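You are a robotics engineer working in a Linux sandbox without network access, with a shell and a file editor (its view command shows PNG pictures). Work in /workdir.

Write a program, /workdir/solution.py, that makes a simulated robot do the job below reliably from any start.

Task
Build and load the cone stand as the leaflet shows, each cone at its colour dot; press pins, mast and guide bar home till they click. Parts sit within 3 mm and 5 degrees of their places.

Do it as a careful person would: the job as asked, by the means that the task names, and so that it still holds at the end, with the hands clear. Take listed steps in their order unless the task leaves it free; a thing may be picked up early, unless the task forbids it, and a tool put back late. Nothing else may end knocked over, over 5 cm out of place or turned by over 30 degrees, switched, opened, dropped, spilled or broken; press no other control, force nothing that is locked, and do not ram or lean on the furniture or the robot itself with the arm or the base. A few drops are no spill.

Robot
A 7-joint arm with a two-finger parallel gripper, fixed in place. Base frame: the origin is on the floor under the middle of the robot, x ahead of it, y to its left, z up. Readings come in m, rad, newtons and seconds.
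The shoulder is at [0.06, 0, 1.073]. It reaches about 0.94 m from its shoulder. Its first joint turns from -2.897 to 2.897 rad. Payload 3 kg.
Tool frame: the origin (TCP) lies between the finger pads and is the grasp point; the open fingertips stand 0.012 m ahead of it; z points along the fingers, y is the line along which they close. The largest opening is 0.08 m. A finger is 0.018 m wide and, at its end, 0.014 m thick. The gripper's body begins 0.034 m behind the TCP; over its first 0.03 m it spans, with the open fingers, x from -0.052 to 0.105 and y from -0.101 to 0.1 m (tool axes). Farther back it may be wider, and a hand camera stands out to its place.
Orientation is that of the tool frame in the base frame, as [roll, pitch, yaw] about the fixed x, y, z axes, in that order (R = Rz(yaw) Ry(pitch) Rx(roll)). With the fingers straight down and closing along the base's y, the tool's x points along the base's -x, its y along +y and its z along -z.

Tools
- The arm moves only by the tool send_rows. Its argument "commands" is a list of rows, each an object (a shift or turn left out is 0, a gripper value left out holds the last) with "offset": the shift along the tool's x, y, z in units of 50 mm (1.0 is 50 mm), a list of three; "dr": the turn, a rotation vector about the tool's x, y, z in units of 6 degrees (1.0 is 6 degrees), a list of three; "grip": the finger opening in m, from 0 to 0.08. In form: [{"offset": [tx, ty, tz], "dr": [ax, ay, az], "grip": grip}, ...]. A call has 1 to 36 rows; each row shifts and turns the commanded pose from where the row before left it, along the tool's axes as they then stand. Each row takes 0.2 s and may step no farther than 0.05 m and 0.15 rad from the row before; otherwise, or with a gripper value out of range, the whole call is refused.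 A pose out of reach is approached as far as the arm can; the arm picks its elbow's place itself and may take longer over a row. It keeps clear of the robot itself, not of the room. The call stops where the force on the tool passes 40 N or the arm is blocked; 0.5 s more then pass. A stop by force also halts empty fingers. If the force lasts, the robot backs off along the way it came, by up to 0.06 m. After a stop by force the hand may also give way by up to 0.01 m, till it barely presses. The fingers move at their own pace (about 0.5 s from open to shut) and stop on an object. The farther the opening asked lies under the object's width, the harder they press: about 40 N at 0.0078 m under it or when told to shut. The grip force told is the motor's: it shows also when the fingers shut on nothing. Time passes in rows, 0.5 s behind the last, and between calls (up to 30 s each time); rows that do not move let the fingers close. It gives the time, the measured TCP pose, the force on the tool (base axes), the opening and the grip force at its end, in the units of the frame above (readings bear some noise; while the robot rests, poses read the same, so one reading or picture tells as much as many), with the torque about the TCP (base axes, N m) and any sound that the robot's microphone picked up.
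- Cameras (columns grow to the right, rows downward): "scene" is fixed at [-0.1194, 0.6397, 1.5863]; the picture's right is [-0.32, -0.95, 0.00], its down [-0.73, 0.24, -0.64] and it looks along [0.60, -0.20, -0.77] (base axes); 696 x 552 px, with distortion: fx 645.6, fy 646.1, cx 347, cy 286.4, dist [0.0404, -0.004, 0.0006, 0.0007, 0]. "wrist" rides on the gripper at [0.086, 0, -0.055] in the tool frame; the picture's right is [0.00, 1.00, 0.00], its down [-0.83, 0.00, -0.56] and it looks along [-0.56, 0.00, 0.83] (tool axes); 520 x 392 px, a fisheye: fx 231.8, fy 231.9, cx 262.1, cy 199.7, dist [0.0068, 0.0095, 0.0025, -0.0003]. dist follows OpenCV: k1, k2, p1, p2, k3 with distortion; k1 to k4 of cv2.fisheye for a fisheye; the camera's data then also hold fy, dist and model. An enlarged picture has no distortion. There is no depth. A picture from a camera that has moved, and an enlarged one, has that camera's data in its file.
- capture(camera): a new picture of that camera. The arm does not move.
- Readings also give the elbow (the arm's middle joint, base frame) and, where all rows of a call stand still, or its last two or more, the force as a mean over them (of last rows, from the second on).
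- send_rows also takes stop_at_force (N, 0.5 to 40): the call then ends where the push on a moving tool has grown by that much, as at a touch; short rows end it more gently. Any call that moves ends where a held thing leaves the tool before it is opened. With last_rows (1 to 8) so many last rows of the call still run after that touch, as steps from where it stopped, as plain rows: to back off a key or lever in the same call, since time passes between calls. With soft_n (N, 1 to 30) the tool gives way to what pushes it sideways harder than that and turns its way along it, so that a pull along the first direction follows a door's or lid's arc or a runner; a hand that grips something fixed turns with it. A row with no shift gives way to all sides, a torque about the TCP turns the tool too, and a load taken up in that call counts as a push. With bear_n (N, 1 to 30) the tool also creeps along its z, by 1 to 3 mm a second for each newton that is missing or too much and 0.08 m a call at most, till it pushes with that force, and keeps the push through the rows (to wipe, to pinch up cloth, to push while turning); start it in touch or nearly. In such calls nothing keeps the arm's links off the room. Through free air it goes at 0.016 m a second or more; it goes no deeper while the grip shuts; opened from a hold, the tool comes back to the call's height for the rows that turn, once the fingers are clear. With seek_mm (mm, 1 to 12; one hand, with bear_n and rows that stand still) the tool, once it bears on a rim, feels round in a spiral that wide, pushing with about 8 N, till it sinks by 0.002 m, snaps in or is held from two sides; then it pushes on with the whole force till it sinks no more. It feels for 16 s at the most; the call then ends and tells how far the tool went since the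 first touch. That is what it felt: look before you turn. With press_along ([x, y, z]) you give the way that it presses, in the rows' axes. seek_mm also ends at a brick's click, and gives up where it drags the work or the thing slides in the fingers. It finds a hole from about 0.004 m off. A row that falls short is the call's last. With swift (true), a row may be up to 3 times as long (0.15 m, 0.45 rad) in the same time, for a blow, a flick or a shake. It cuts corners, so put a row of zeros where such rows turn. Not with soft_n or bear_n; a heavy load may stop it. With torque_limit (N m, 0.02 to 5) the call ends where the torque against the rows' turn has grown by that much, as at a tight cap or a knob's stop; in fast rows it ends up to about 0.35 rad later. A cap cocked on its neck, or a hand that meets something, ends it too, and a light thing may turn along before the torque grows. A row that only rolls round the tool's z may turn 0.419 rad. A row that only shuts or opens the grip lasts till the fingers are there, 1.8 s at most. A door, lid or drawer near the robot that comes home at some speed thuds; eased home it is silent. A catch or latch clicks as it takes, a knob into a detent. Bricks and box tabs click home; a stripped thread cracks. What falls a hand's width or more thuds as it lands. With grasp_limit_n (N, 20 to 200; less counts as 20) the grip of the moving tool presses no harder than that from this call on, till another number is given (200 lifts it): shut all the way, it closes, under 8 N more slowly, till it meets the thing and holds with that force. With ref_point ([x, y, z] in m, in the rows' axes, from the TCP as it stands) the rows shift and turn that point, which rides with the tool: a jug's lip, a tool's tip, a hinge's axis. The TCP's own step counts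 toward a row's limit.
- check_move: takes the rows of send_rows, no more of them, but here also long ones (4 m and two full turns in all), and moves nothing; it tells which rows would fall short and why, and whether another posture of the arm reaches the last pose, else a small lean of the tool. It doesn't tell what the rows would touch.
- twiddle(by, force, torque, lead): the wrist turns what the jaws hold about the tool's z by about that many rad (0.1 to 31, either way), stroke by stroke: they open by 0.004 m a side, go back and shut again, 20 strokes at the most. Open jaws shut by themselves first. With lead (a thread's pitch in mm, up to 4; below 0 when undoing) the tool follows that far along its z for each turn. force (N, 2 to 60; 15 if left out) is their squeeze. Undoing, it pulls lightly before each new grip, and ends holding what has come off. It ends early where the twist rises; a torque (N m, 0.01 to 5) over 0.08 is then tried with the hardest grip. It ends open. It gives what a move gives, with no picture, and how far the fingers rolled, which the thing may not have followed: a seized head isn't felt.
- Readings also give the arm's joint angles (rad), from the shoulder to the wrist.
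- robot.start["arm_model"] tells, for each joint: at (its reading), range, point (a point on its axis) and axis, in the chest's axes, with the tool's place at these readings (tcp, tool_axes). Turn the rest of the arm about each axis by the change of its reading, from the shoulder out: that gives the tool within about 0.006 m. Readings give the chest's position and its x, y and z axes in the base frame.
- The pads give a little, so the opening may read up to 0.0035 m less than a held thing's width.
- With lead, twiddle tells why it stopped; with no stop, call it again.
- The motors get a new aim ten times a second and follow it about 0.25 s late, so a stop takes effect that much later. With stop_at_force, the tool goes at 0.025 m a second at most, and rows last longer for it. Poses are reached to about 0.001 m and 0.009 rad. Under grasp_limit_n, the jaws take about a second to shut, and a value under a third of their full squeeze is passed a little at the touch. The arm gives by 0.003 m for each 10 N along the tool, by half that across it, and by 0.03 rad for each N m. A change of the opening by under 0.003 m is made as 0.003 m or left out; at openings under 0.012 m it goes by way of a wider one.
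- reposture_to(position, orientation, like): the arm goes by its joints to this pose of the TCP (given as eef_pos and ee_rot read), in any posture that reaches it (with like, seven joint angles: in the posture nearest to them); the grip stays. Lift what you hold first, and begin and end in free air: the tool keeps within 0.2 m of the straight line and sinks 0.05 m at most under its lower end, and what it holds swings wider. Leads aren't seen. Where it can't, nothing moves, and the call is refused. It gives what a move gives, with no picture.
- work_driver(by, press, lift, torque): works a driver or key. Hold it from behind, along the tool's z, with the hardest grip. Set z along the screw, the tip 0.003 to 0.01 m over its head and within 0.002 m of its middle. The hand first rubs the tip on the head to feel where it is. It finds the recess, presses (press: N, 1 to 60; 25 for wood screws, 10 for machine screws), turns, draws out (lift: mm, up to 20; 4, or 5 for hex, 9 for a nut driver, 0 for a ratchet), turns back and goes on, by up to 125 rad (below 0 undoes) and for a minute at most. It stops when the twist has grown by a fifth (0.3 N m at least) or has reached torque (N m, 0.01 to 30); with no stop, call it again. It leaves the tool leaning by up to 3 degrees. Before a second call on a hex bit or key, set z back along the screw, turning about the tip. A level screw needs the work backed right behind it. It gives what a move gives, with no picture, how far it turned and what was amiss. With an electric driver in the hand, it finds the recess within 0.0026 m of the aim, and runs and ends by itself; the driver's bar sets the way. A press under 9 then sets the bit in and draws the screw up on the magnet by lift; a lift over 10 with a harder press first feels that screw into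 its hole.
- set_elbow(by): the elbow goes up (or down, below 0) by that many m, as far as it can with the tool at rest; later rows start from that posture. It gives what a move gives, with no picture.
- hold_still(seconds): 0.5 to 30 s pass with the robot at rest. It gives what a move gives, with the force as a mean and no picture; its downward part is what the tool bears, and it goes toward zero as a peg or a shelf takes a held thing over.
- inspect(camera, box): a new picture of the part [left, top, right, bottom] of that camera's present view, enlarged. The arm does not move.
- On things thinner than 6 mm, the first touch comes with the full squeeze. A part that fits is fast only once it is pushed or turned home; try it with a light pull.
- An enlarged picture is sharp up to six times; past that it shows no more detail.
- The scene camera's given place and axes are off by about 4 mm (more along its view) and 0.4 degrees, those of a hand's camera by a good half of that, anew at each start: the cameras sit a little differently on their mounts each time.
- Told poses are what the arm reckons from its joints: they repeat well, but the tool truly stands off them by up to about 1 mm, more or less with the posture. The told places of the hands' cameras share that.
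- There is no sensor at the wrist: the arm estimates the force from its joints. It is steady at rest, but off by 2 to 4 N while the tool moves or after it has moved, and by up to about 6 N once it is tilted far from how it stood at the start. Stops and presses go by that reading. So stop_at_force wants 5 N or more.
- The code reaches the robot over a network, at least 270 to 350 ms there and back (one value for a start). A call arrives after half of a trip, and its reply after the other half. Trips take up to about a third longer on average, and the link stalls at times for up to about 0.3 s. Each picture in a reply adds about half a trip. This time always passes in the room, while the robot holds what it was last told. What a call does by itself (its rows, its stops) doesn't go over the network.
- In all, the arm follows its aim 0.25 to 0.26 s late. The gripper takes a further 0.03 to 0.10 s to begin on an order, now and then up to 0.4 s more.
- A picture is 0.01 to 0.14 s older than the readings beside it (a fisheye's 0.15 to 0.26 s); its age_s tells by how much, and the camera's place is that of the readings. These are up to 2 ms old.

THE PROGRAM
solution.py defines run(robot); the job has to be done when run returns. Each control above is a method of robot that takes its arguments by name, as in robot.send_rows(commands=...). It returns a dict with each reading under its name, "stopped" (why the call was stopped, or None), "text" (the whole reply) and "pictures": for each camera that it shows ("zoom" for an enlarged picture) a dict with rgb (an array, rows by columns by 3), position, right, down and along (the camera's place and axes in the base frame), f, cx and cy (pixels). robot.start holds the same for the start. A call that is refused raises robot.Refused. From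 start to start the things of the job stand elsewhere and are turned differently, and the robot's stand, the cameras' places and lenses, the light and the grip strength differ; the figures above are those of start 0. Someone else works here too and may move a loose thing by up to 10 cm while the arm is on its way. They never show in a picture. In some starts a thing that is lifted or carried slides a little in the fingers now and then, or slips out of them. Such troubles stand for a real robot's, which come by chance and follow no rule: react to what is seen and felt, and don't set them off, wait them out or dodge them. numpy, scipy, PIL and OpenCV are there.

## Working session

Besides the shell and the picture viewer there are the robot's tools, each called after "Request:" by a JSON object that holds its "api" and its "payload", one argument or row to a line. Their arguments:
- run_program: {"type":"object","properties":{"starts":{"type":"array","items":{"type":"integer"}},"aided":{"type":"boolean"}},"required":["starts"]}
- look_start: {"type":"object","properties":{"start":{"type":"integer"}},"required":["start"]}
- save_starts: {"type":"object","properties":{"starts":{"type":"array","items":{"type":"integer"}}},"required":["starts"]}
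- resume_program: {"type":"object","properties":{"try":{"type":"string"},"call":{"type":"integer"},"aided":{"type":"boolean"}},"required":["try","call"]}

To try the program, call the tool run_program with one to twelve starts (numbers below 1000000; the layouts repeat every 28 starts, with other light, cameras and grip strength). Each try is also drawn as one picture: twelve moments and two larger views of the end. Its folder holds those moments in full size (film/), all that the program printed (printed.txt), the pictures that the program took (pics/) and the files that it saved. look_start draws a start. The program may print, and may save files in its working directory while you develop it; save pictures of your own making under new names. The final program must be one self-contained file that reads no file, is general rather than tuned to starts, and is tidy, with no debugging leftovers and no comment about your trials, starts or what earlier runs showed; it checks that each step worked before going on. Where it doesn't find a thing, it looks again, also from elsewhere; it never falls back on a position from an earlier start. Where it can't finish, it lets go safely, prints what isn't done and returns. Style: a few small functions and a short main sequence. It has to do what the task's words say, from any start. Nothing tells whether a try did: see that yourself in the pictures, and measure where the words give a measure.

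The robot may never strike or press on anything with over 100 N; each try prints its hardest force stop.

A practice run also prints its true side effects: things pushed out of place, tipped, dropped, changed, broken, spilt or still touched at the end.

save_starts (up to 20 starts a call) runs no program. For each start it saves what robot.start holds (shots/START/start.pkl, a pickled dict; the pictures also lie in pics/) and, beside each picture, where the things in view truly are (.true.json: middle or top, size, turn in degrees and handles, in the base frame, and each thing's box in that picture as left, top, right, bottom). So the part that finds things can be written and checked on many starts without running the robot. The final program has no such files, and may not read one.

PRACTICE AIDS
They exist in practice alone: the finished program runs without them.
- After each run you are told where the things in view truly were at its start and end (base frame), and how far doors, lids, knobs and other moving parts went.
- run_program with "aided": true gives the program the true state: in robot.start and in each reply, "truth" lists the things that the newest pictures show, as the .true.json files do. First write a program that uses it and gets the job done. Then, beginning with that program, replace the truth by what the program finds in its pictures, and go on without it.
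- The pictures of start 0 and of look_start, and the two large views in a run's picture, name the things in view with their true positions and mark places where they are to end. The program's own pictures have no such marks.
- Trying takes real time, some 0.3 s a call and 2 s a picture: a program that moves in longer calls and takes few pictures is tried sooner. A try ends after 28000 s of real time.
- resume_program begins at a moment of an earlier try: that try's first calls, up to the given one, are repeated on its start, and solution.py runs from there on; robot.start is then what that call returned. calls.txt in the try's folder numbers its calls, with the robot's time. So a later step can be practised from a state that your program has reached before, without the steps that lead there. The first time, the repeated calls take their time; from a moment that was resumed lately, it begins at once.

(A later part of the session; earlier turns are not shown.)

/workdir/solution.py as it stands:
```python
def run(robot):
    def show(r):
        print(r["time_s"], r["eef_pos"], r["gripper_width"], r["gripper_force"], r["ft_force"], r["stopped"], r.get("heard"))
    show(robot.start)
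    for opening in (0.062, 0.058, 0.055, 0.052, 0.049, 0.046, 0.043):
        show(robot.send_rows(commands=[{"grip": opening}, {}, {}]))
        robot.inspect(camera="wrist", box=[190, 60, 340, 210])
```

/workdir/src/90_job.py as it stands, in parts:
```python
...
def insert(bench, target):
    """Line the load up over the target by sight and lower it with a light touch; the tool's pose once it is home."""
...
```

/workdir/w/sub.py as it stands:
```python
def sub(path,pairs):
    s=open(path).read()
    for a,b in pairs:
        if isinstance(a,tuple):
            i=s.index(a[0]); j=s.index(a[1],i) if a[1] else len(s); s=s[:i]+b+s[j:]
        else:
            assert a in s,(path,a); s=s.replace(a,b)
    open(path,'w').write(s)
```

View /workdir/w/a.png

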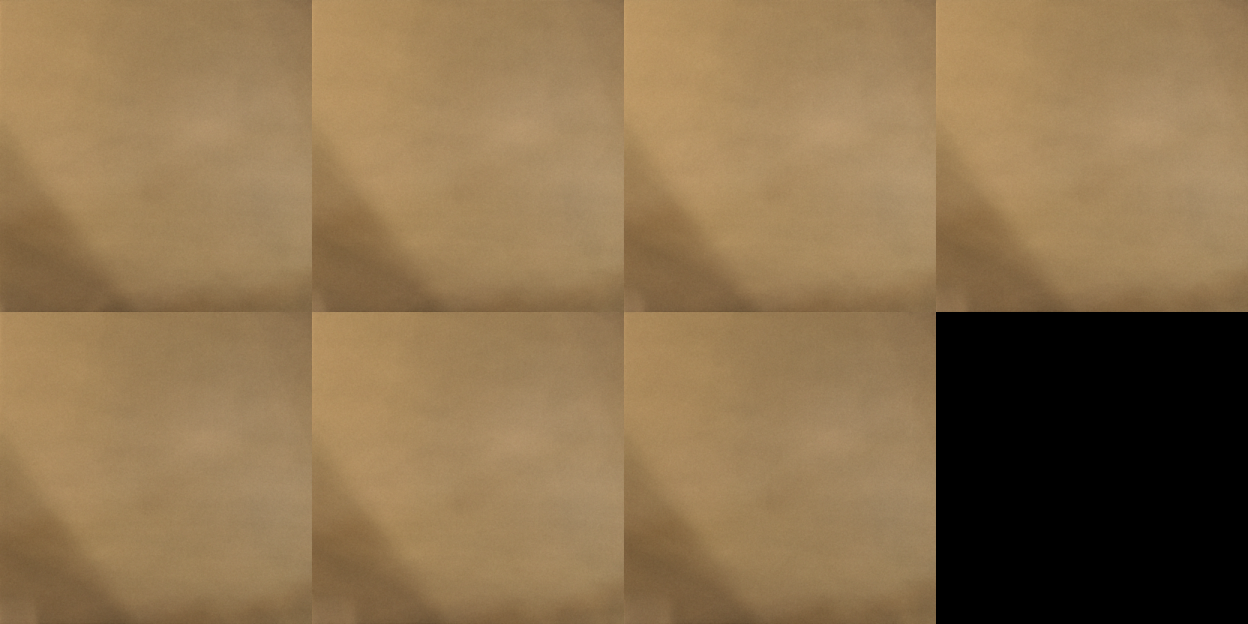

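```bash
cd /workdir; cat > w/e9.py <<'E'
import numpy as np
def run(robot):
    rng=np.random.default_rng(1); at=np.zeros(3); stops=0; W=[]; F=[]
    for i in range(CYCLES):
        to=rng.normal(size=3)*(0.7,0.7,0.2)/50
        robot.send_rows(commands=[{"offset":(to-at).tolist(),"grip":0.08},{},{}]); at=to
        r=robot.send_rows(commands=[{"grip":SQ},{},{},{}]); first=r
        if r['stopped']:
            stops+=1; r=robot.send_rows(commands=[AGAIN,{},{},{}])
        W.append(r['gripper_width']); F.append(r['gripper_force'])
        if 'passed' in str(r['stopped'])+str(first['stopped']) or np.linalg.norm(r['ft_force'])>8: print(i,first['stopped'],first['gripper_width'],r['stopped'],r['gripper_width'],r['ft_force'],r['eef_pos'])
        if 'passed' in str(r['stopped'])+str(first['stopped']): break
    print('cycles',i+1,'stops',stops,'width',np.percentile(W,[0,10,50,90,100]),'force',np.percentile(F,[0,10,50,90,100]))
    robot.send_rows(commands=[{"grip":0.08},{},{}])
E
(cat w/e9.py; echo 'CYCLES=200; SQ=0.047; AGAIN={"grip":SQ}') > solution.py
```

```text
(no output)
```

Request:
{"api": "resume_program", "payload": {
  "try": "019_start29",
  "call": 167,
  "aided": true
}}

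```text
start 29: the program ran to its end; ended at 1090 s after 469 calls; force stops 0; side effects: none; picture: runs/021_start29/film.png
truly, at the start (base frame, m): felt pad middle [0.739, 0.414, 0.76], turned -45.0 degrees; cone holder middle [0.453, 0.374, 0.769], turned -165.0 degrees; overlock cone middle [0.215, 0.735, 0.804], turned -110.0 degrees; felt pad middle [0.804, 0.349, 0.76], turned -45.0 degrees; cone holder middle [0.511, 0.332, 0.769], turned -148.0 degrees; overlock cone middle [0.366, 0.73, 0.804], turned 131.0 degrees; felt pad middle [0.675, 0.35, 0.76], turned -45.0 degrees; cone holder middle [0.632, 0.277, 0.769], turned 80.0 degrees; overlock cone middle [0.318, 0.663, 0.804], turned -136.0 degrees; felt pad middle [0.74, 0.285, 0.76], turned -45.0 degrees; cone holder middle [0.654, 0.155, 0.769], turned 75.0 degrees; overlock cone middle [0.344, 0.854, 0.804], turned -123.0 degrees; spool pin middle [0.315, 0.513, 0.791], turned -45.0 degrees; spool pin middle [0.35, 0.477, 0.791], turned -45.0 degrees; spool pin middle [0.385, 0.442, 0.791], turned -45.0 degrees; spool pin middle [0.421, 0.407, 0.791], turned -45.0 degrees
truly, at the end (base frame, m): felt pad middle [0.739, 0.414, 0.76], turned -45.0 degrees; cone holder middle [0.453, 0.374, 0.769], turned -165.0 degrees; overlock cone middle [0.215, 0.736, 0.804], turned -110.0 degrees; felt pad middle [0.804, 0.349, 0.76], turned -45.0 degrees; cone holder middle [0.511, 0.332, 0.769], turned -148.0 degrees; overlock cone middle [0.366, 0.73, 0.804], turned 131.0 degrees; felt pad middle [0.675, 0.35, 0.76], turned -45.0 degrees; cone holder middle [0.632, 0.278, 0.769], turned 80.0 degrees; overlock cone middle [0.318, 0.664, 0.804], turned -136.0 degrees; felt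 pad middle [0.766, 0.341, 0.776], turned 68.0 degrees; cone holder middle [0.654, 0.155, 0.769], turned 75.0 degrees; spool pin middle [0.565, 0.407, 0.798], turned -68.0 degrees; spool pin middle [0.509, 0.462, 0.798], turned -60.0 degrees; spool pin middle [0.454, 0.517, 0.798], turned 57.0 degrees; spool pin middle [0.399, 0.572, 0.798], turned -39.0 degrees; guide mast middle [0.689, 0.464, 0.854], turned -45.0 degrees
cycles 200 stops 68 width [0.0418 0.0459 0.0465 0.0477 0.057 ] force [ 0.    0.    0.2   3.61 17.6 ]
```

```bash
cd /workdir; python3 - <<'E'
import sys; sys.path.insert(0,'w')
from sub import sub
sub('w/e9.py',[("        if 'passed' in str(r['stopped'])+str(first['stopped']): break\n","        if 'passed' in str(r['stopped'])+str(first['stopped']) or max(F[-4:])<0.4: break\n"),
("np.percentile(W,[0,10,50,90,100])","np.percentile(W,[0,2,10,50,90,98,100])"),("np.percentile(F,[0,10,50,90,100])","np.percentile(F,[0,2,10,50,90,98,100])")])
E
(cat w/e9.py; echo 'CYCLES=300; SQ=0.051; AGAIN={}') > solution.py
```

```text
(no output)
```

Request:
{"api": "resume_program", "payload": {
  "try": "019_start29",
  "call": 167,
  "aided": true
}}

```text
start 29: the program ran to its end; ended at 813 s after 314 calls; force stops 0; side effects: none; picture: runs/022_start29/film.png
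truly, at the start (base frame, m): felt pad middle [0.739, 0.414, 0.76], turned -45.0 degrees; cone holder middle [0.453, 0.374, 0.769], turned -165.0 degrees; overlock cone middle [0.215, 0.735, 0.804], turned -110.0 degrees; felt pad middle [0.804, 0.349, 0.76], turned -45.0 degrees; cone holder middle [0.511, 0.332, 0.769], turned -148.0 degrees; overlock cone middle [0.366, 0.73, 0.804], turned 131.0 degrees; felt pad middle [0.675, 0.35, 0.76], turned -45.0 degrees; cone holder middle [0.632, 0.277, 0.769], turned 80.0 degrees; overlock cone middle [0.318, 0.663, 0.804], turned -136.0 degrees; felt pad middle [0.74, 0.285, 0.76], turned -45.0 degrees; cone holder middle [0.654, 0.155, 0.769], turned 75.0 degrees; overlock cone middle [0.344, 0.854, 0.804], turned -123.0 degrees; spool pin middle [0.315, 0.513, 0.791], turned -45.0 degrees; spool pin middle [0.35, 0.477, 0.791], turned -45.0 degrees; spool pin middle [0.385, 0.442, 0.791], turned -45.0 degrees; spool pin middle [0.421, 0.407, 0.791], turned -45.0 degrees
truly, at the end (base frame, m): felt pad middle [0.739, 0.414, 0.76], turned -45.0 degrees; cone holder middle [0.453, 0.374, 0.769], turned -165.0 degrees; overlock cone middle [0.215, 0.735, 0.804], turned -110.0 degrees; felt pad middle [0.804, 0.349, 0.76], turned -45.0 degrees; cone holder middle [0.511, 0.332, 0.769], turned -148.0 degrees; overlock cone middle [0.366, 0.73, 0.804], turned 131.0 degrees; felt pad middle [0.675, 0.35, 0.76], turned -45.0 degrees; cone holder middle [0.632, 0.277, 0.769], turned 80.0 degrees; overlock cone middle [0.318, 0.663, 0.804], turned -136.0 degrees; felt pad middle [0.74, 0.286, 0.76], turned -36.0 degrees; cone holder middle [0.654, 0.155, 0.769], turned 75.0 degrees; spool pin middle [0.565, 0.407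, 0.798], turned -68.0 degrees; spool pin middle [0.509, 0.461, 0.798], turned -60.0 degrees; spool pin middle [0.454, 0.516, 0.798], turned 56.0 degrees; spool pin middle [0.399, 0.572, 0.798], turned -39.0 degrees; guide mast middle [0.689, 0.463, 0.854], turned -45.0 degrees
cycles 110 stops 93 width [0.0493 0.0496 0.0499 0.0502 0.0512 0.0515 0.0518] force [0.    0.    0.78  1.4   2.3   3.082 3.2  ]
```

```bash
cd /workdir; python3 - <<'E'
import sys; sys.path.insert(0,'w')
from sub import sub
sub('w/e9.py',[("max(F[-4:])<0.4: break","max(F[-8:])<0.4: break"),("    print('cycles'","    print([(round(w*1e3),f) for w,f in zip(W,F)][-14:])\n    print('cycles'")])
E
(cat w/e9.py; echo 'CYCLES=300; SQ=0.047; AGAIN={}') > solution.py
```

```text
(no output)
```

Request:
{"api": "resume_program", "payload": {
  "try": "019_start29",
  "call": 167,
  "aided": true
}}

```text
start 29: the program ran to its end; ended at 697 s after 238 calls; force stops 0; side effects: none; picture: runs/023_start29/film.png
truly, at the start (base frame, m): felt pad middle [0.739, 0.414, 0.76], turned -45.0 degrees; cone holder middle [0.453, 0.374, 0.769], turned -165.0 degrees; overlock cone middle [0.215, 0.735, 0.804], turned -110.0 degrees; felt pad middle [0.804, 0.349, 0.76], turned -45.0 degrees; cone holder middle [0.511, 0.332, 0.769], turned -148.0 degrees; overlock cone middle [0.366, 0.73, 0.804], turned 131.0 degrees; felt pad middle [0.675, 0.35, 0.76], turned -45.0 degrees; cone holder middle [0.632, 0.277, 0.769], turned 80.0 degrees; overlock cone middle [0.318, 0.663, 0.804], turned -136.0 degrees; felt pad middle [0.74, 0.285, 0.76], turned -45.0 degrees; cone holder middle [0.654, 0.155, 0.769], turned 75.0 degrees; overlock cone middle [0.344, 0.854, 0.804],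 turned -123.0 degrees; spool pin middle [0.315, 0.513, 0.791], turned -45.0 degrees; spool pin middle [0.35, 0.477, 0.791], turned -45.0 degrees; spool pin middle [0.385, 0.442, 0.791], turned -45.0 degrees; spool pin middle [0.421, 0.407, 0.791], turned -45.0 degrees
truly, at the end (base frame, m): felt pad middle [0.739, 0.414, 0.76], turned -45.0 degrees; cone holder middle [0.453, 0.374, 0.769], turned -165.0 degrees; overlock cone middle [0.215, 0.735, 0.804], turned -110.0 degrees; felt pad middle [0.804, 0.349, 0.76], turned -45.0 degrees; cone holder middle [0.511, 0.332, 0.769], turned -148.0 degrees; overlock cone middle [0.366, 0.73, 0.804], turned 131.0 degrees; felt pad middle [0.675, 0.35, 0.76], turned -45.0 degrees; cone holder middle [0.632, 0.277, 0.769], turned 80.0 degrees; overlock cone middle [0.318, 0.663, 0.804], turned -136.0 degrees; felt pad middle [0.741, 0.283, 0.76], turned -36.0 degrees; cone holder middle [0.654, 0.155, 0.769], turned 75.0 degrees; spool pin middle [0.565, 0.406, 0.798], turned -68.0 degrees; spool pin middle [0.509, 0.461, 0.798], turned -60.0 degrees; spool pin middle [0.454, 0.516, 0.798], turned 56.0 degrees; spool pin middle [0.399, 0.571, 0.798], turned -39.0 degrees; guide mast middle [0.689, 0.464, 0.854], turned -45.0 degrees
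84 None 0.0471 None 0.0471 [-2.5, -0.6, 8.4] [0.7418, 0.2859, 0.7762]
[(47, 0.1), (47, 0.0), (48, 0.1), (47, 0.3), (47, 0.0), (47, 0.5), (47, 0.0), (47, 0.0), (47, 0.0), (47, 0.1), (47, 0.1), (47, 0.0), (47, 0.1), (47, 0.0)]
cycles 92 stops 53 width [0.044  0.0453 0.0453 0.0471 0.0477 0.048  0.057 ] force [0.0000e+00 0.0000e+00 1.0000e-02 2.6000e+00 4.3800e+00 1.9588e+01
 2.2700e+01]
```

```bash
cd /workdir; cat > solution.py <<'E'
def run(robot):
    def show(r):
        print(r["time_s"], r["eef_pos"], r["gripper_width"], r["gripper_force"], r["ft_force"], r["stopped"], r.get("heard"))
    show(robot.start)
    for _ in range(2):
        show(robot.send_rows(commands=[{"offset": [0, 0, 0], "dr": [0, 0, 0], "grip": 0.047}, {}, {}, {}]))
    robot.capture(camera="wrist")
    robot.capture(camera="scene")
E
```

```text
(no output)
```

Request:
{"api": "resume_program", "payload": {
  "try": "019_start29",
  "call": 167,
  "aided": true
}}

```text
start 29: the program ran to its end; ended at 309 s after 4 calls; force stops 1, the hardest at 95 N; side effects: stand pad is still touched; picture: runs/024_start29/film.png
truly, at the start (base frame, m): felt pad middle [0.739, 0.414, 0.76], turned -45.0 degrees; cone holder middle [0.453, 0.374, 0.769], turned -165.0 degrees; overlock cone middle [0.215, 0.735, 0.804], turned -110.0 degrees; felt pad middle [0.804, 0.349, 0.76], turned -45.0 degrees; cone holder middle [0.511, 0.332, 0.769], turned -148.0 degrees; overlock cone middle [0.366, 0.73, 0.804], turned 131.0 degrees; felt pad middle [0.675, 0.35, 0.76], turned -45.0 degrees; cone holder middle [0.632, 0.277, 0.769], turned 80.0 degrees; overlock cone middle [0.318, 0.663, 0.804], turned -136.0 degrees; felt pad middle [0.74, 0.285, 0.76], turned -45.0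 degrees; cone holder middle [0.654, 0.155, 0.769], turned 75.0 degrees; overlock cone middle [0.344, 0.854, 0.804], turned -123.0 degrees; spool pin middle [0.315, 0.513, 0.791], turned -45.0 degrees; spool pin middle [0.35, 0.477, 0.791], turned -45.0 degrees; spool pin middle [0.385, 0.442, 0.791], turned -45.0 degrees; spool pin middle [0.421, 0.407, 0.791], turned -45.0 degrees
truly, at the end (base frame, m): felt pad middle [0.741, 0.411, 0.76], turned -46.0 degrees; cone holder middle [0.456, 0.367, 0.769], turned -166.0 degrees; overlock cone middle [0.219, 0.734, 0.804], turned -111.0 degrees; felt pad middle [0.806, 0.346, 0.76], turned -46.0 degrees; cone holder middle [0.514, 0.324, 0.769], turned -150.0 degrees; overlock cone middle [0.371, 0.726, 0.804], turned 129.0 degrees; felt pad middle [0.678, 0.348, 0.76], turned -47.0 degrees; cone holder middle [0.635, 0.265, 0.769], turned 77.0 degrees; overlock cone middle [0.322, 0.661, 0.804], turned -137.0 degrees; felt pad middle [0.742, 0.284, 0.762], turned -43.0 degrees; cone holder middle [0.654, 0.142, 0.769], turned 74.0 degrees; spool pin middle [0.567, 0.398, 0.798], turned -69.0 degrees; spool pin middle [0.513, 0.454, 0.798], turned -61.0 degrees; spool pin middle [0.458, 0.51, 0.798], turned 56.0 degrees; spool pin middle [0.404, 0.566, 0.798], turned -40.0 degrees; guide mast middle [0.692, 0.462, 0.854], turned -44.0 degrees
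304.4 [0.7405, 0.2854, 0.7651] 0.08 0.1 [-1.6, -1.2, 1.4] None None
305.8 [0.7406, 0.2855, 0.7655] 0.0453 5.6 [-1.5, -1.0, 1.8] stopped in row 4: the held thing left the tool; the commanded pose is now the measured one None
308.1 [0.7409, 0.2853, 0.766] 0.048 4.4 [4.9, -10.6, -0.8] stopped in row 4: the force on the tool passed its limit at 95 N (the readings are from after the stop); the commanded pose is now the measured one None
```

```bash
cd /workdir && ls && wc -l src/* && cat build.sh && cat src/10_head.py src/20_shapes.py src/25_kit.py
```

```text
build.sh
old
pics
runs
shots
solution.py
src
start0
w
   82 src/10_head.py
   52 src/20_shapes.py
  128 src/25_kit.py
   63 src/30_camera.py
  103 src/40_fit.py
  198 src/50_arm.py
   68 src/60_base.py
  202 src/70_survey.py
  145 src/80_plan.py
  114 src/85_bench.py
  347 src/90_job.py
 1502 total
#!/bin/sh
cd /workdir; cat src/[0-9]*.py "$@" > solution.py
"""Build and load the overlock cone stand: pins, felt pads, holders, cones, mast, guide bar.

Parts are found with the wrist camera by fitting their outlines, measured again in the hand,
set down by feel and checked by sight.  Lengths are in metres and angles in radians.
"""
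import itertools
from collections import namedtuple
from contextlib import suppress
from dataclasses import dataclass

import cv2
import numpy as np
from scipy import ndimage
from scipy.optimize import least_squares
from scipy.spatial import cKDTree
from scipy.spatial.transform import Rotation

MM = 0.001
DEG = np.pi / 180
X, Y, Z = np.eye(3)


class Trouble(Exception):
    """A step did not work."""


# ---------------------------------------------------------------- geometry

def unit(v):
    return v / np.maximum(np.linalg.norm(v, axis=-1, keepdims=True), 1e-12)


def turn(vector):
    return cv2.Rodrigues(np.asarray(vector, float))[0]


def angle(a, b):
    return np.arccos(np.clip(unit(a) @ unit(b), -1, 1))


def swing(a, b):
    """The shortest rotation that takes direction a to direction b."""
    return turn(unit(np.cross(a, b)) * angle(a, b))


def heading(axis):
    """Axes with this z and a level y."""
    return turn(Z * np.arctan2(axis[1], axis[0])) @ turn(Y * angle(axis, Z))


def grid(*ranges):
    return np.array(list(itertools.product(*ranges)), float)


class Pose:
    """A place p and axes R; pose @ pose chains them and pose(points) maps points."""

    def __init__(self, p, R=np.eye(3)):
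        self.p, self.R = np.array(p, float), np.array(R, float)

    def __matmul__(self, other):
        return Pose(self(other.p), self.R @ other.R)

    def __call__(self, points):
        return np.asarray(points) @ self.R.T + self.p

    @property
    def inv(self):
        return Pose(-self.p @ self.R, self.R.T)

    @property
    def axis(self):
        return self.R[:, 2]

    def shifted(self, by):
        return Pose(self.p + by, self.R)

    def nudged(self, step):
        """Shifted by step[:3] and turned by step[3:], in its own axes."""
        return self @ Pose(step[:3], turn(step[3:]))


# ---------------------------------------------------------------- shapes

Shape = namedtuple("Shape", "skin at along face_a face_b convex sharp")
ROUND = np.array([(np.cos(a), np.sin(a)) for a in np.arange(48) * 7.5 * DEG])


def oblong(width, depth, chamfer=0):
    x, y = width / 2, depth / 2
    half = np.array([(x, y - chamfer), (x - chamfer, y), (chamfer - x, y), (-x, y - chamfer)])
    return np.r_[half, -half][::1 if chamfer else 2]


def dotted(start, end, pitch):
    count = max(int(np.ceil(np.linalg.norm(end - start, axis=-1).max() / pitch)), 1)
    return np.linspace(start, end, 2 * count + 1)[1::2]


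def solid(section, profile, pose=Pose((0, 0, 0)), pitch=2 * MM):
    """Points on the skin and the edges of a cross-section swept along a profile of (scale, height) in mm.

    The profile runs up the outside.  Its first and last entries only tell how the faces go on.
    """
    rings = np.array([np.c_[section * s, np.full(len(section), z)] for s, z in profile]) * MM
    after = np.roll(rings, -1, 1)
    faces = unit(np.cross(after[:-1] - rings[1:], after[1:] - rings[:-1]))
    found = []

    def add(start, end, a, b, convex):
        found.extend((at, unit(end - start), a, b, convex, a @ b < 0.8) for at in dotted(start, end, pitch))

    for i, j in itertools.product(range(1, len(rings) - 1), range(len(section))):
        below, above = faces[i - 1, j], faces[i, j]
        add(rings[i, j], after[i, j], below, above, (rings[i + 1, j] - rings[i, j]) @ below < 0)
        if i < len(rings) - 2 and profile[i + 1][1] > profile[i][1]:
            add(rings[i, j], rings[i + 1, j], faces[i, j - 1], above, True)
    loops = dotted(rings, after, pitch).swapaxes(0, 1)
    skin = np.concatenate([dotted(a, b, pitch).reshape(-1, 3) for a, b in zip(loops, loops[1:])])
    skin = skin[np.unique(np.round(2 * skin / pitch), axis=0, return_index=True)[1]]
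    at, along, a, b, convex, sharp = map(np.array, zip(*found))
    return Shape(pose(skin), pose(at), along @ pose.R.T, a @ pose.R.T, b @ pose.R.T, convex, sharp)


def joined(*solids):
    return Shape(*map(np.concatenate, zip(*solids)))


def block(x, y, z, pitch=4):
    """Points on the faces of a box that spans the given ranges in mm."""
    points = grid(*(np.linspace(a, b, int(np.ceil((b - a) / pitch)) + 1) for a, b in (x, y, z)))
    return points[(points == points.min(0)).any(1) | (points == points.max(0)).any(1)] * MM


# ---------------------------------------------------------------- the kit

# The base's frame has its origin in the middle of its top, x along the row of holes and y toward the mast.
# A part's own frame has its origin under its foot and z along its axis.
BOARD, TABLE = -22 * MM, -32 * MM
HOLES = grid([-117, -39, 39, 117], [0], [0]) * MM
DOTS = HOLES - 34.5 * MM * Y
SOCKET = np.array([0, 58, 0]) * MM
RACK = grid([-135, -85, -35, 15], [-101], [-21.5]) * MM
PEGS = grid([235, 327], [39, 129], [-15]) * MM
STAND = np.array([165, 129, -22]) * MM
FIXTURES = np.r_[block((-392, 392), (-152, 172), (-23, -22), 2), block((-156, 156), (-41, 41), (-1, 0), 2),
                 block((-20, 20), (41, 74), (9, 10), 2), block((-152, 32), (-113, -89), (-11, -10), 2),
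                 block((152, 178), (116, 142), (1, 2), 2), block((-113, -101), (122, 146), (-5, -4), 2),
                 block((41, 53), (122, 146), (-5, -4), 2),
                 *(peg + block((-4, 4), (-4, 4), (7, 8), 2) for peg in PEGS)]

PIN_SHAPE = solid(ROUND, [(0, 0), (3, 0), (4, 1.3), (4, 82.7), (2.4, 85), (0, 85)])
PAD_SHAPE, SQUASHED_PAD = (solid(ROUND * (1, squash), [(4.5, 1), (5.5, 0), (28, 0), (28, 8), (5.5, 8), (4.5, 7)])
                           for squash in (1, 0.865))
HOLDER_SHAPE = joined(solid(ROUND, [(4.4, 1), (4.4, 0), (18, 0), (18, 6), (12.5, 40), (12.4, 40.5)]),
                      solid(ROUND, [(10.5, 39), (10.5, 40), (4.4, 40), (4.4, 39)]))
CONE_SHAPE = solid(ROUND, [(0, 0), (26.3, 0), (26.3, 6), (27.6, 16.8), (21.3, 91), (12.2, 101.5), (11.5, 110),
                           (8.4, 110), (8.4, 100)])
MAST_SHAPE = solid(oblong(12, 8, 1), [(0, 0), (0.8, 0), (1, 1), (1, 209), (0.8, 210), (0, 210)])
BAR_SHAPE = joined(solid(oblong(12, 5), [(0, -130), (1, -130), (1, 130), (0, 130)],
                         Pose(Z * 21.6 * MM, np.c_[Y, Z, X]), 5 * MM),
                   solid(oblong(19.4, 15.4), [(0, 0), (1, 0), (1, 17), (1, 18)], pitch=MM),
                   *(solid(ROUND[::3], [(4.4, -0.7), (5.9, -0.7), (5.9, 0.7), (4.4, 0.7)],
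                           Pose(hole + Z * 31.7 * MM, np.c_[Z, X, Y])) for hole in HOLES))

# Colours: log red over green, log blue over green and log brightness, each against the board's wood, and tolerances.
COLOURS = {"table": ((-0.21, 0.08, -0.2), (0.09, 0.12, 0.7)), "green": ((-1.0, -0.3, -1.2), (0.55, 0.3, 0.9)),
           "white": ((-0.11, 0.19, 0.2), (0.08, 0.09, 0.22)), "grey": ((-0.11, 0.25, -0.3), (0.08, 0.08, 0.25)),
           "black": ((-0.03, 0.12, -1.8), (0.22, 0.22, 0.9)),
           "purple": ((0.65, 0.8, -0.85), (0.35, 0.38, 0.8)), "yellow": ((0.12, -0.95, -0.6), (0.2, 0.5, 0.8)),
           "teal": ((-0.87, 0.17, -0.75), (0.42, 0.2, 0.8)), "red": ((1.0, 0.14, -1.1), (0.45, 0.22, 0.8))}


@dataclass(eq=False)
class Kind:
    name: str
    shape: Shape
    length: float
    width: float
    opening: float  # of the fingers, to take it
    grips: list  # where it can be held, best first: how far over its foot, and from how many degrees round its axis
    seat: float  # how far over the base its foot ends
    entry: float = 70 * MM  # how far over the base its foot first meets what it goes onto or into
    slide: float = 0  # how far it may be left to slide down by itself
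    sunk: float = 0  # how much of it is hidden where it stands
    squeeze: float = 0  # the opening that holds it
    rolls: tuple = (0,)  # how far it lets the closing fingers rock it, in degrees
    round: bool = True
    thin: bool = False
    clicks: bool = False
    reversible: bool = False
    colour: str = None
    clear: float = 0.6  # how well its outline fits a close picture
    held: Shape = None  # its shape in the fingers, if they squash it

    @property
    def spins(self):
        """The turns round its axis that leave it as it was."""
        count = 24 if self.round else 2
        return [Pose((0, 0, 0), turn(Z * 2 * np.pi * i / count)) for i in range(count)]

    @property
    def long_way(self):
        return np.eye(3)[np.ptp(self.shape.skin, axis=0).argmax()]


ROCKING = (0, 10, -10, 20, -20)
PIN = Kind("pin", PIN_SHAPE, 0.085, 0.008, 0.024, [(0.075, 0), (0.045, 0), (0.012, 0)], -0.015, entry=0, sunk=0.018,
           thin=True, clicks=True, clear=0.7)
PAD = Kind("felt pad", PAD_SHAPE, 0.008, 0.056, 0.08, [(0.009, 0)], 0, slide=0.045, squeeze=0.047, reversible=True,
           colour="grey", held=SQUASHED_PAD)
HOLDER = Kind("holder", HOLDER_SHAPE, 0.04, 0.033, 0.057, [(0.028, 0), (0.012, 0)], 0.008, slide=0.035, rolls=ROCKING,
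              colour="black")
CONES = [Kind(colour + " cone", CONE_SHAPE, 0.11, 0.046, 0.07, [(0.083, 0), (0.055, 0)], 0.008, slide=0.003,
              colour=colour) for colour in ("purple", "yellow", "teal", "red")]
MAST = Kind("mast", MAST_SHAPE, 0.21, 0.012, 0.03, grid((0.198, 0.15, 0.11), (0, 90)), -0.016, entry=0.01, sunk=0.036,
            round=False, thin=True, clicks=True, reversible=True, clear=0.48)
BAR = Kind("guide bar", BAR_SHAPE, 0.026, 0.015, 0.039, [(0.021, 0), (0.003, 90)], 0.178, entry=0.194, rolls=ROCKING,
           round=False, thin=True, clicks=True, colour="white", clear=0.34)


@dataclass(eq=False)
class Part:
    kind: Kind
    pose: Pose

    @property
    def middle(self):
        return self.pose(Z * self.kind.length / 2)

    @property
    def upright(self):
        return self.pose.axis[2] > 0.95

    @property
    def lying(self):
        return abs(self.pose.axis[2]) < 0.7

    @property
    def flipped(self):
        return Part(self.kind, self.pose @ Pose(Z * self.kind.length, turn(X * np.pi)))

    @property
    def ends(self):
        """The part and, if either end may go first, the part turned over."""
        return [self, self.flipped][:1 + self.kind.reversible]

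    @property
    def skin(self):
        return self.pose(self.kind.shape.skin)

    @property
    def core(self):
        """Points on a line through the part, the long way."""
        skin, way = self.skin, self.pose.R @ self.kind.long_way
        return skin.mean(0) + np.outer(np.linspace(-0.45, 0.45, 31), way) * np.ptp(skin @ way)

    def sits_at(self, target):
        return self.kind is target.kind and np.linalg.norm(self.middle - target.middle) < 2.6 * MM and any(
            angle(end.pose.axis, target.pose.axis) < 4 * DEG for end in self.ends)
```

```bash
cd /workdir && cat src/30_camera.py src/40_fit.py src/50_arm.py
```

```text
# ---------------------------------------------------------------- pictures

class View:
    """A picture and its camera, corrected by `mount` (a shift and a turn in the camera's axes)."""

    def __init__(self, data, mount=np.zeros(6)):
        u, _, v = np.linalg.svd(np.stack([data["right"], data["down"], data["along"]], 1))
        self.told = Pose(data["position"], u @ v)
        self.pose = self.told.nudged(mount)
        self.f = np.array([data["f"], data.get("fy", data["f"])])
        self.centre = np.array([data["cx"], data["cy"]])
        self.model, self.dist = data.get("model"), data.get("dist")
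        self.rgb, self.blurs = data["rgb"], {}
        self.hidden = np.zeros(self.rgb.shape[:2], np.uint8)
        if self.model == "fisheye":
            rows, columns = np.indices(self.hidden.shape)
            self.hidden[np.hypot(columns - data["cx"], rows - data["cy"]) > 1.08 * data["f"]] = 1

    def pixels(self, points):
        q = self.pose.inv(points)
        if self.model == "fisheye":
            r = np.maximum(np.hypot(q[..., 0], q[..., 1]), 1e-9)
            t = np.arctan2(r, q[..., 2])
            flat = q[..., :2] * (t * np.polyval([*self.dist[::-1], 1], t * t) / r)[..., None]
        else:
            flat = q[..., :2] / np.maximum(q[..., 2:], 1e-3)
            if self.model:
                flat = flat * (1 + self.dist[0] * (flat ** 2).sum(-1, keepdims=True))
        return flat * self.f + self.centre

    def on_level(self, pixels, height):
        """The points at a height that the pixels show (not for the fisheye)."""
        flat = (pixels - self.centre) / self.f
        if self.model:
            flat = flat / (1 + self.dist[0] * (flat ** 2).sum(-1, keepdims=True))
        rays = np.c_[flat, np.ones(len(flat))] @ self.pose.R.T
        return self.pose.p + rays * (height - self.pose.p[2]) / np.minimum(rays[:, 2:], -1e-3)

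    def hide(self, points):
        """Leave out what the hull of these points covers."""
        points = points[self.pose.inv(points)[:, 2] > 0.005]
        if len(points):
            hull = cv2.convexHull(np.clip(self.pixels(points), -30000, 30000).astype("i4"))
            cv2.fillConvexPoly(self.hidden, hull, 1)

    def shows(self, pixels):
        height, width = self.hidden.shape
        x, y = np.moveaxis(np.round(pixels).astype(int), -1, 0)
        inside = (x > 1) & (y > 1) & (x < width - 2) & (y < height - 2)
        return inside & (self.hidden[np.clip(y, 0, height - 1), np.clip(x, 0, width - 1)] == 0)

    def blurred(self, sigma):
        level = max(-1, round(2 * np.log2(sigma)))
        if level not in self.blurs:
            self.blurs[level] = cv2.GaussianBlur(self.rgb.astype("f4"), (0, 0), 2 ** (level / 2))
        return self.blurs[level]


def sample(image, pixels):
    """The image's values at a table of pixels."""
    return cv2.remap(image, pixels.astype("f4"), None, cv2.INTER_LINEAR, borderMode=cv2.BORDER_REPLICATE)


# ---------------------------------------------------------------- fitting outlines to pictures

STEPS = np.arange(-12, 13)


def outline(shape, pose, view):
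    """The edge points that a camera sees, and their outward normals across the line of sight."""
    sight = pose.inv(view.pose.p) - shape.at
    a, b = (shape.face_a * sight).sum(1) > 0, (shape.face_b * sight).sum(1) > 0
    keep = np.flatnonzero(((a != b) & shape.convex) | (a & b & shape.sharp))
    keep = keep[view.shows(view.pixels(pose(shape.at[keep])))]
    normal = unit(np.cross(shape.along[keep], sight[keep]))
    normal *= np.where(((shape.face_a[keep] + shape.face_b[keep]) * normal).sum(1) < 0, -1, 1)[:, None]
    return pose(shape.at[keep]), normal @ pose.R.T


def edge_strength(view, points, normals, step):
    """Edges met across each outline point: their offsets (in steps) and strengths (0 to 1)."""
    at = view.pixels(points)
    across = view.pixels(points + normals * step) - at
    image = view.blurred(0.6 * np.median(np.linalg.norm(across, axis=1)))
    line = at[:, None] + across[:, None] * np.arange(STEPS[0] - 2, STEPS[-1] + 3)[:, None]
    aside = across[:, None, ::-1] * (1.5, -1.5)
    left, right = sample(image, line + aside), sample(image, line - aside)
    seen = (left + right + sample(image, line)) / 3
    level = np.sqrt(np.median(seen.mean(2), axis=1)[:, None] / 128 + 0.1)
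    change = np.linalg.norm(seen[:, 2:] - seen[:, :-2], axis=2) / level
    slant = np.linalg.norm(left - right, axis=2)[:, 1:-1] / level
    before, here, after = change[:, :-2], change[:, 1:-1], change[:, 2:]
    offset = STEPS + np.clip((after - before) / (2 * np.maximum(2 * here - before - after, 1e-6)), -0.5, 0.5)
    clear = np.maximum(here - slant[:, 1:-1], 0) ** 2
    return offset, clear / (clear + 12 ** 2) * (here >= before) * (here > after)


def best_step(slopes, offsets, strengths, so_far, wide):
    """The step of the pose that brings most outline points onto edges, and how well each then lies on one."""
    table = np.pad(np.minimum(ndimage.gaussian_filter1d(strengths, 1, axis=1, mode="constant"), 0.4), ((0, 0), (1, 1)))

    def best(tries):
        index = np.clip(np.round(tries @ slopes.T) - STEPS[0] + 1, 0, len(STEPS) + 1).astype(int)
        return tries[(table[np.arange(len(table)), index].mean(1) - 0.002 * ((so_far + tries) ** 2).sum(1)).argmax()]

    def near(width):
        return strengths * np.exp(-0.5 * ((offsets - (slopes @ step)[:, None]) / width) ** 2)

    step, random = np.zeros(6), np.random.default_rng(0)
    for scale in np.array([1, 0.5, 0.25])[:3 * wide] * min(1, 9 / np.abs(slopes).sum(1).mean()):
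        step = best(np.r_[[step], step + random.normal(size=(400, 6)) * scale])
    for way in np.linalg.eigh(slopes.T @ slopes)[1].T[::-1]:
        step = best(step + np.linspace(-8, 8, 17)[:, None] * way / max(np.abs(slopes @ way).max(), 5))
    for width in (2, 1.5, 1.5, 1, 1, 1):
        pull = near(width)
        weight = pull.sum(1) / (pull.sum(1) + 0.3) / (4 * width ** 2)
        aim = (pull * offsets).sum(1) / (pull.sum(1) + 1e-9)
        step = np.linalg.solve((slopes.T * weight) @ slopes + np.eye(6), slopes.T @ (weight * aim) - so_far)
    return step, near(2).max(1)


def descend(shape, guess, views, frame, spread, finest):
    """Step from coarse edges to fine ones; the pose reached, and the share of the outline that lies on an edge."""
    local, total = frame.inv @ guess, np.zeros(6)
    sway = np.linalg.norm(np.cross(local(shape.at)[::7, None], np.diag(spread[3:])), axis=2).max()
    pitch = max(np.linalg.norm(spread[:3]) + sway, 4 * finest) / 6
    for stage, pitch in enumerate([pitch, *np.geomspace(pitch, finest, 2 + int(np.log2(max(pitch / finest, 1))))]):
        now, found = frame.nudged(total * spread), []
        for view in views:
            at, normal = outline(shape, now @ local, view)
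            if len(at):
                slopes = np.c_[normal @ now.R, np.cross(at - now.p, normal) @ now.R] * spread / pitch
                found.append((slopes, *edge_strength(view, at, normal, pitch)))
        if sum(len(one[0]) for one in found) < 20:
            return guess, 0.0
        step, on_edge = best_step(*map(np.concatenate, zip(*found)), total, stage < 2)
        total = total + step
    return frame.nudged(total * spread) @ local, float(on_edge.sum() / (len(on_edge) + 30))


def fit(shape, guess, views, frame, shifts, turns, finest=0.15 * MM, tries=0):
    """The pose that lays the outline on the pictures' edges, and how well it does.

    The guess may be off by about `shifts` (mm) along and `turns` (degrees) round the axes of `frame`.
    Further tries set out from near the guess and from near the best pose so far.
    """
    spread, random = np.r_[np.multiply(shifts, MM), np.multiply(turns, DEG)], np.random.default_rng(0)
    best = descend(shape, guess, views, frame, spread, finest)
    for number in range(tries):
        start = frame.nudged(random.normal(size=6) * spread * 0.7 * (number > 0)) @ frame.inv @ (guess, best[0])[number % 2]
        best = max(best, descend(shape, start, views, frame, 0.4 * spread, finest), key=lambda one: one[1])
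    return best


def refit(part, views, shifts, turns, finest=0.15 * MM, tries=0):
    """The part where the pictures show it, and how well it fits.  It may be off across, up and in its lean."""
    frame = Pose(part.middle, turn(Z * yaw_of(part.pose.R)))
    spin = 0 if part.kind.round and part.upright else turns[1]
    shape = part.kind.shape
    if part.kind.sunk and part.upright:
        shape = Shape(shape.skin, *(column[shape.at[:, 2] > part.kind.sunk] for column in shape[1:]))
    pose, quality = fit(shape, part.pose, views, frame, (shifts[0], shifts[0], shifts[1]),
                        (turns[0], turns[0], spin), finest, tries)
    return Part(part.kind, pose), quality


# ---------------------------------------------------------------- the arm

LENS = Pose((0.086, 0, -0.055), np.c_[Y, turn(Y * -34.2 * DEG) @ -X, turn(Y * -34.2 * DEG) @ Z])
PALM = block((-21, 21), (-102, 102), (-100, -34), 6)
HAND = np.r_[PALM, block((-32, 32), (-102, 102), (-100, -60), 8), block((-52, -31), (-18, 18), (-85, -47), 6),
             block((75, 107), (-14, 14), (-80, -47), 6), block((30, 80), (-6, 6), (-100, -66), 6),
             block((-46, 46), (-65, 90), (-160, -100), 10), block((-48, 48), (-48, 48), (-270, -160), 12)]
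FINGER = np.r_[block((-9.5, 9.5), (0, 14), (-8, 12), 4), block((-10.5, 10.5), (0, 26), (-36, -8), 4)]
BALL = unit(block((-1, 1), (-1, 1), (-1, 1), 0.3))


def fingers(opening):
    return [(FINGER + Y * opening / 2) * (1, side, 1) for side in (1, -1)]


def facing(yaw, tilt=0.0):
    """Tool axes with the fingers down, the camera looking toward `yaw` and the tips swung that way by `tilt`."""
    return turn(Z * yaw) @ turn(Y * (np.pi - tilt))


def yaw_of(R):
    return np.arctan2(-R[0, 1], R[1, 1])


def wrapped(a):
    return (a + np.pi) % (2 * np.pi) - np.pi


class Joints:
    """The arm's joints: they tell in advance which poses it reaches, and where its wrist then is."""

    def __init__(self, start):
        model = start["arm_model"]
        chest = Pose(start["chest position"], np.transpose(start["chest axes"]))
        self.at, (self.low, self.high) = np.array(model["at"]), np.transpose(model["range"]) + [[0.1], [-0.1]]
        self.low[3] = 0.75  # the elbow keeps a little bend
        self.points, self.axes = chest(model["point"]), np.array(model["axis"]) @ chest.R.T
        self.tool = chest @ Pose(model["tcp"], np.transpose(model["tool_axes"]))

    def bearing(self, pose):
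        return np.arctan2(*(pose.p - self.points[0])[1::-1])

    def twist(self, pose):
        """Roughly the last joint's angle at a pose."""
        middle = (self.low[6] + self.high[6]) / 2
        return middle + wrapped(self.bearing(pose) - yaw_of(pose.R) - middle)

    def forward(self, q):
        R, p, points, axes = np.tile(np.eye(3), (len(q), 1, 1)), np.zeros((len(q), 3)), [], []
        for j in range(7):
            axes.append(R @ self.axes[j])
            points.append(R @ self.points[j] + p)
            step = Rotation.from_rotvec(axes[j] * (q[:, j:j + 1] - self.at[j])).as_matrix()
            R, p = step @ R, np.einsum("nij,nj->ni", step, p - points[j]) + points[j]
        return R @ self.tool.p + p, R @ self.tool.R, np.stack(points, 1), np.stack(axes, 1)

    def solve(self, poses, q=None):
        """For each pose: whether it is reached, the joint angles, and points on the wrist."""
        goal_p, goal_R = np.array([pose.p for pose in poses]), np.array([pose.R for pose in poses])
        if q is None:
            q = np.array([(self.bearing(pose), 0.3, 0, 1.8, 0, 1.0, self.twist(pose)) for pose in poses])
        for _ in range(20):
            p, R, points, axes = self.forward(q)
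            miss = np.c_[goal_p - p, 0.3 * Rotation.from_matrix(goal_R @ R.swapaxes(1, 2)).as_rotvec()]
            J = np.concatenate([np.cross(axes, p[:, None] - points), 0.3 * axes], 2)
            step = (J @ np.linalg.solve(J.swapaxes(1, 2) @ J + 2e-4 * np.eye(6), miss[..., None]))[..., 0]
            q = np.clip(q + step / np.maximum(np.abs(step).max(1, keepdims=True) / 0.4, 1), self.low, self.high)
        wrist = [points[:, 5, None] + axes[:, 5, None] * side + 0.055 * BALL for side in (-0.06, 0, 0.06)]
        return np.linalg.norm(miss, axis=1) < 1.5 * MM, q, np.concatenate(wrist, 1)

    def allow(self, path):
        """Whether each pose of a path is reached, if need be from the posture at the pose before."""
        reached, q, _ = self.solve(path)
        return reached.all() or (reached | self.solve(path, np.r_[q[:1], q[:-1]])[0]).all()

    def effort(self, q):
        """What speaks against postures: joints near their ends, a swung elbow, a straight or twisted wrist."""
        cramp = np.maximum(0.35 - np.minimum(q - self.low, self.high - q), 0).sum(1)
        return 2 * cramp + q[:, 2] ** 2 + 2 * np.maximum(0.2 - q[:, 5], 0) + 0.05 * q[:, 6] ** 2

    def line(self, a, b, step=0.04):
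        """Poses that ease from a to b in a straight line, turning the way that the last joint allows."""
        spin = wrapped(self.bearing(b) - self.bearing(a)) - self.twist(b) + self.twist(a)
        lean = Rotation.from_matrix(a.R.T @ turn(-Z * spin) @ b.R).as_rotvec()
        rows = max(np.linalg.norm(b.p - a.p), 0.3 * (abs(spin) + np.linalg.norm(lean))) / step
        pace = np.ones(max(int(np.ceil(rows)), 1) + (rows > 1.5))
        if len(pace) > 2:
            pace[[0, -1]] = 0.5
        return [Pose(a.p + (b.p - a.p) * t, turn(Z * spin * t) @ a.R @ turn(lean * t))
                for t in np.cumsum(pace) / pace.sum()]


def as_rows(path):
    steps = [a.inv @ b for a, b in zip(path, path[1:])]
    return [{"offset": (s.p / 0.05).tolist(), "dr": (Rotation.from_matrix(s.R).as_rotvec() / (6 * DEG)).tolist()}
            for s in steps]


class Arm:
    """Moves the tool and takes pictures.  `pose` is where the tool was last sent, as the wrist camera tells it."""

    def __init__(self, robot):
        self.robot, self.reading, self.joints = robot, robot.start, Joints(robot.start)
        self.fisheye, self.mount = View(robot.start["pictures"]["wrist"]), np.zeros(6)
        self.offset, self.clicked = Pose((0, 0, 0)), False
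        self.pose = self.measured

    @property
    def reckoned(self):
        return Pose(self.reading["eef_pos"], Rotation.from_euler("xyz", self.reading["ee_rot"]).as_matrix())

    @property
    def measured(self):
        return self.offset @ self.reckoned

    @property
    def opening(self):
        return self.reading["gripper_width"]

    def follow(self, path, grip=None, **options):
        """Run through the poses; False if something stopped the tool on the way."""
        for first in range(0, len(path), 36):
            part = path[first:first + 36]
            rows = as_rows([self.pose, *part])
            if grip is not None:
                rows[0]["grip"] = float(grip)
            self.reading = self.robot.send_rows(commands=rows, **options)
            self.clicked |= "snap" in str(self.reading.get("heard"))
            if self.reading["stopped"] or any("out of reach" in key for key in self.reading):
                self.pose = self.measured
                return False
            self.pose = part[-1]
        return True

    def go(self, *stops, **options):
        """Move in straight lines from stop to stop, and come to rest at each."""
        legs = zip((self.pose, *stops), stops)
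        return self.follow([pose for a, b in legs for pose in [*self.joints.line(a, b), b]], **options)

    def ease(self, *stops, **options):
        """Like `go`, but making up for how far the tool now stands off."""
        self.pose = self.measured
        return self.go(*stops, **options)

    def settle(self, pose):
        """Go to a pose as exactly as can be."""
        self.go(pose)
        for _ in range(3):
            if np.linalg.norm((self.measured.p - pose.p)[:2]) > 0.35 * MM:
                self.ease(pose)

    def feel(self, way):
        """Bear lightly on a rim and feel round for the hole."""
        self.follow([self.pose] * 2, bear_n=9, seek_mm=3, press_along=(way @ self.pose.R).tolist())
        self.pose = self.measured

    @property
    def askew(self):
        """Whether the elbow has wandered to one side."""
        return abs(self.reading["joint angles"][2]) > 0.7

    def straighten(self):
        like = self.joints.solve([self.pose])[1][0].tolist()
        with suppress(self.robot.Refused):
            self.reading = self.robot.reposture_to(position=self.reading["eef_pos"], orientation=self.reading["ee_rot"], like=like)
            self.pose = self.measured

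    def grip(self, opening):
        if not self.follow([self.pose] * 4, grip=opening):
            self.follow([self.pose] * 4, grip=opening)

    def holds(self, kind):
        return self.opening > kind.width / 2 and self.reading["gripper_force"] > 1

    def looks(self, part):
        """An enlarged picture of a part, and of a long part a second one of what lies near its foot."""
        skin = part.skin
        reach = np.linalg.norm(skin - part.pose.p, axis=1)
        return [self.look(points) for points in [skin, skin[reach < 0.055]][:1 + (reach.max() > 0.125)]]

    def look(self, points=None):
        """A wrist picture, enlarged round the points if some are given and in view."""
        low = high = [0, 0]
        if points is not None:
            self.fisheye.pose = (self.pose @ LENS).nudged(self.mount)
            pixels, size = self.fisheye.pixels(points), self.fisheye.hidden.shape[::-1]
            low, high = np.clip([pixels.min(0) - 12, pixels.max(0) + 12], 0, size).astype(int).tolist()
        if min(np.subtract(high, low)) < 10:
            view = View(self.robot.capture(camera="wrist")["pictures"]["wrist"], self.mount)
        else:
            view = View(self.robot.inspect(camera="wrist", box=low + high)["pictures"]["zoom"], self.mount)
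        self.pose = view.told @ LENS.inv
        self.offset = self.pose @ self.reckoned.inv
        for body in [PALM, *fingers(self.opening)]:
            view.hide(self.pose(body))
        return view
```

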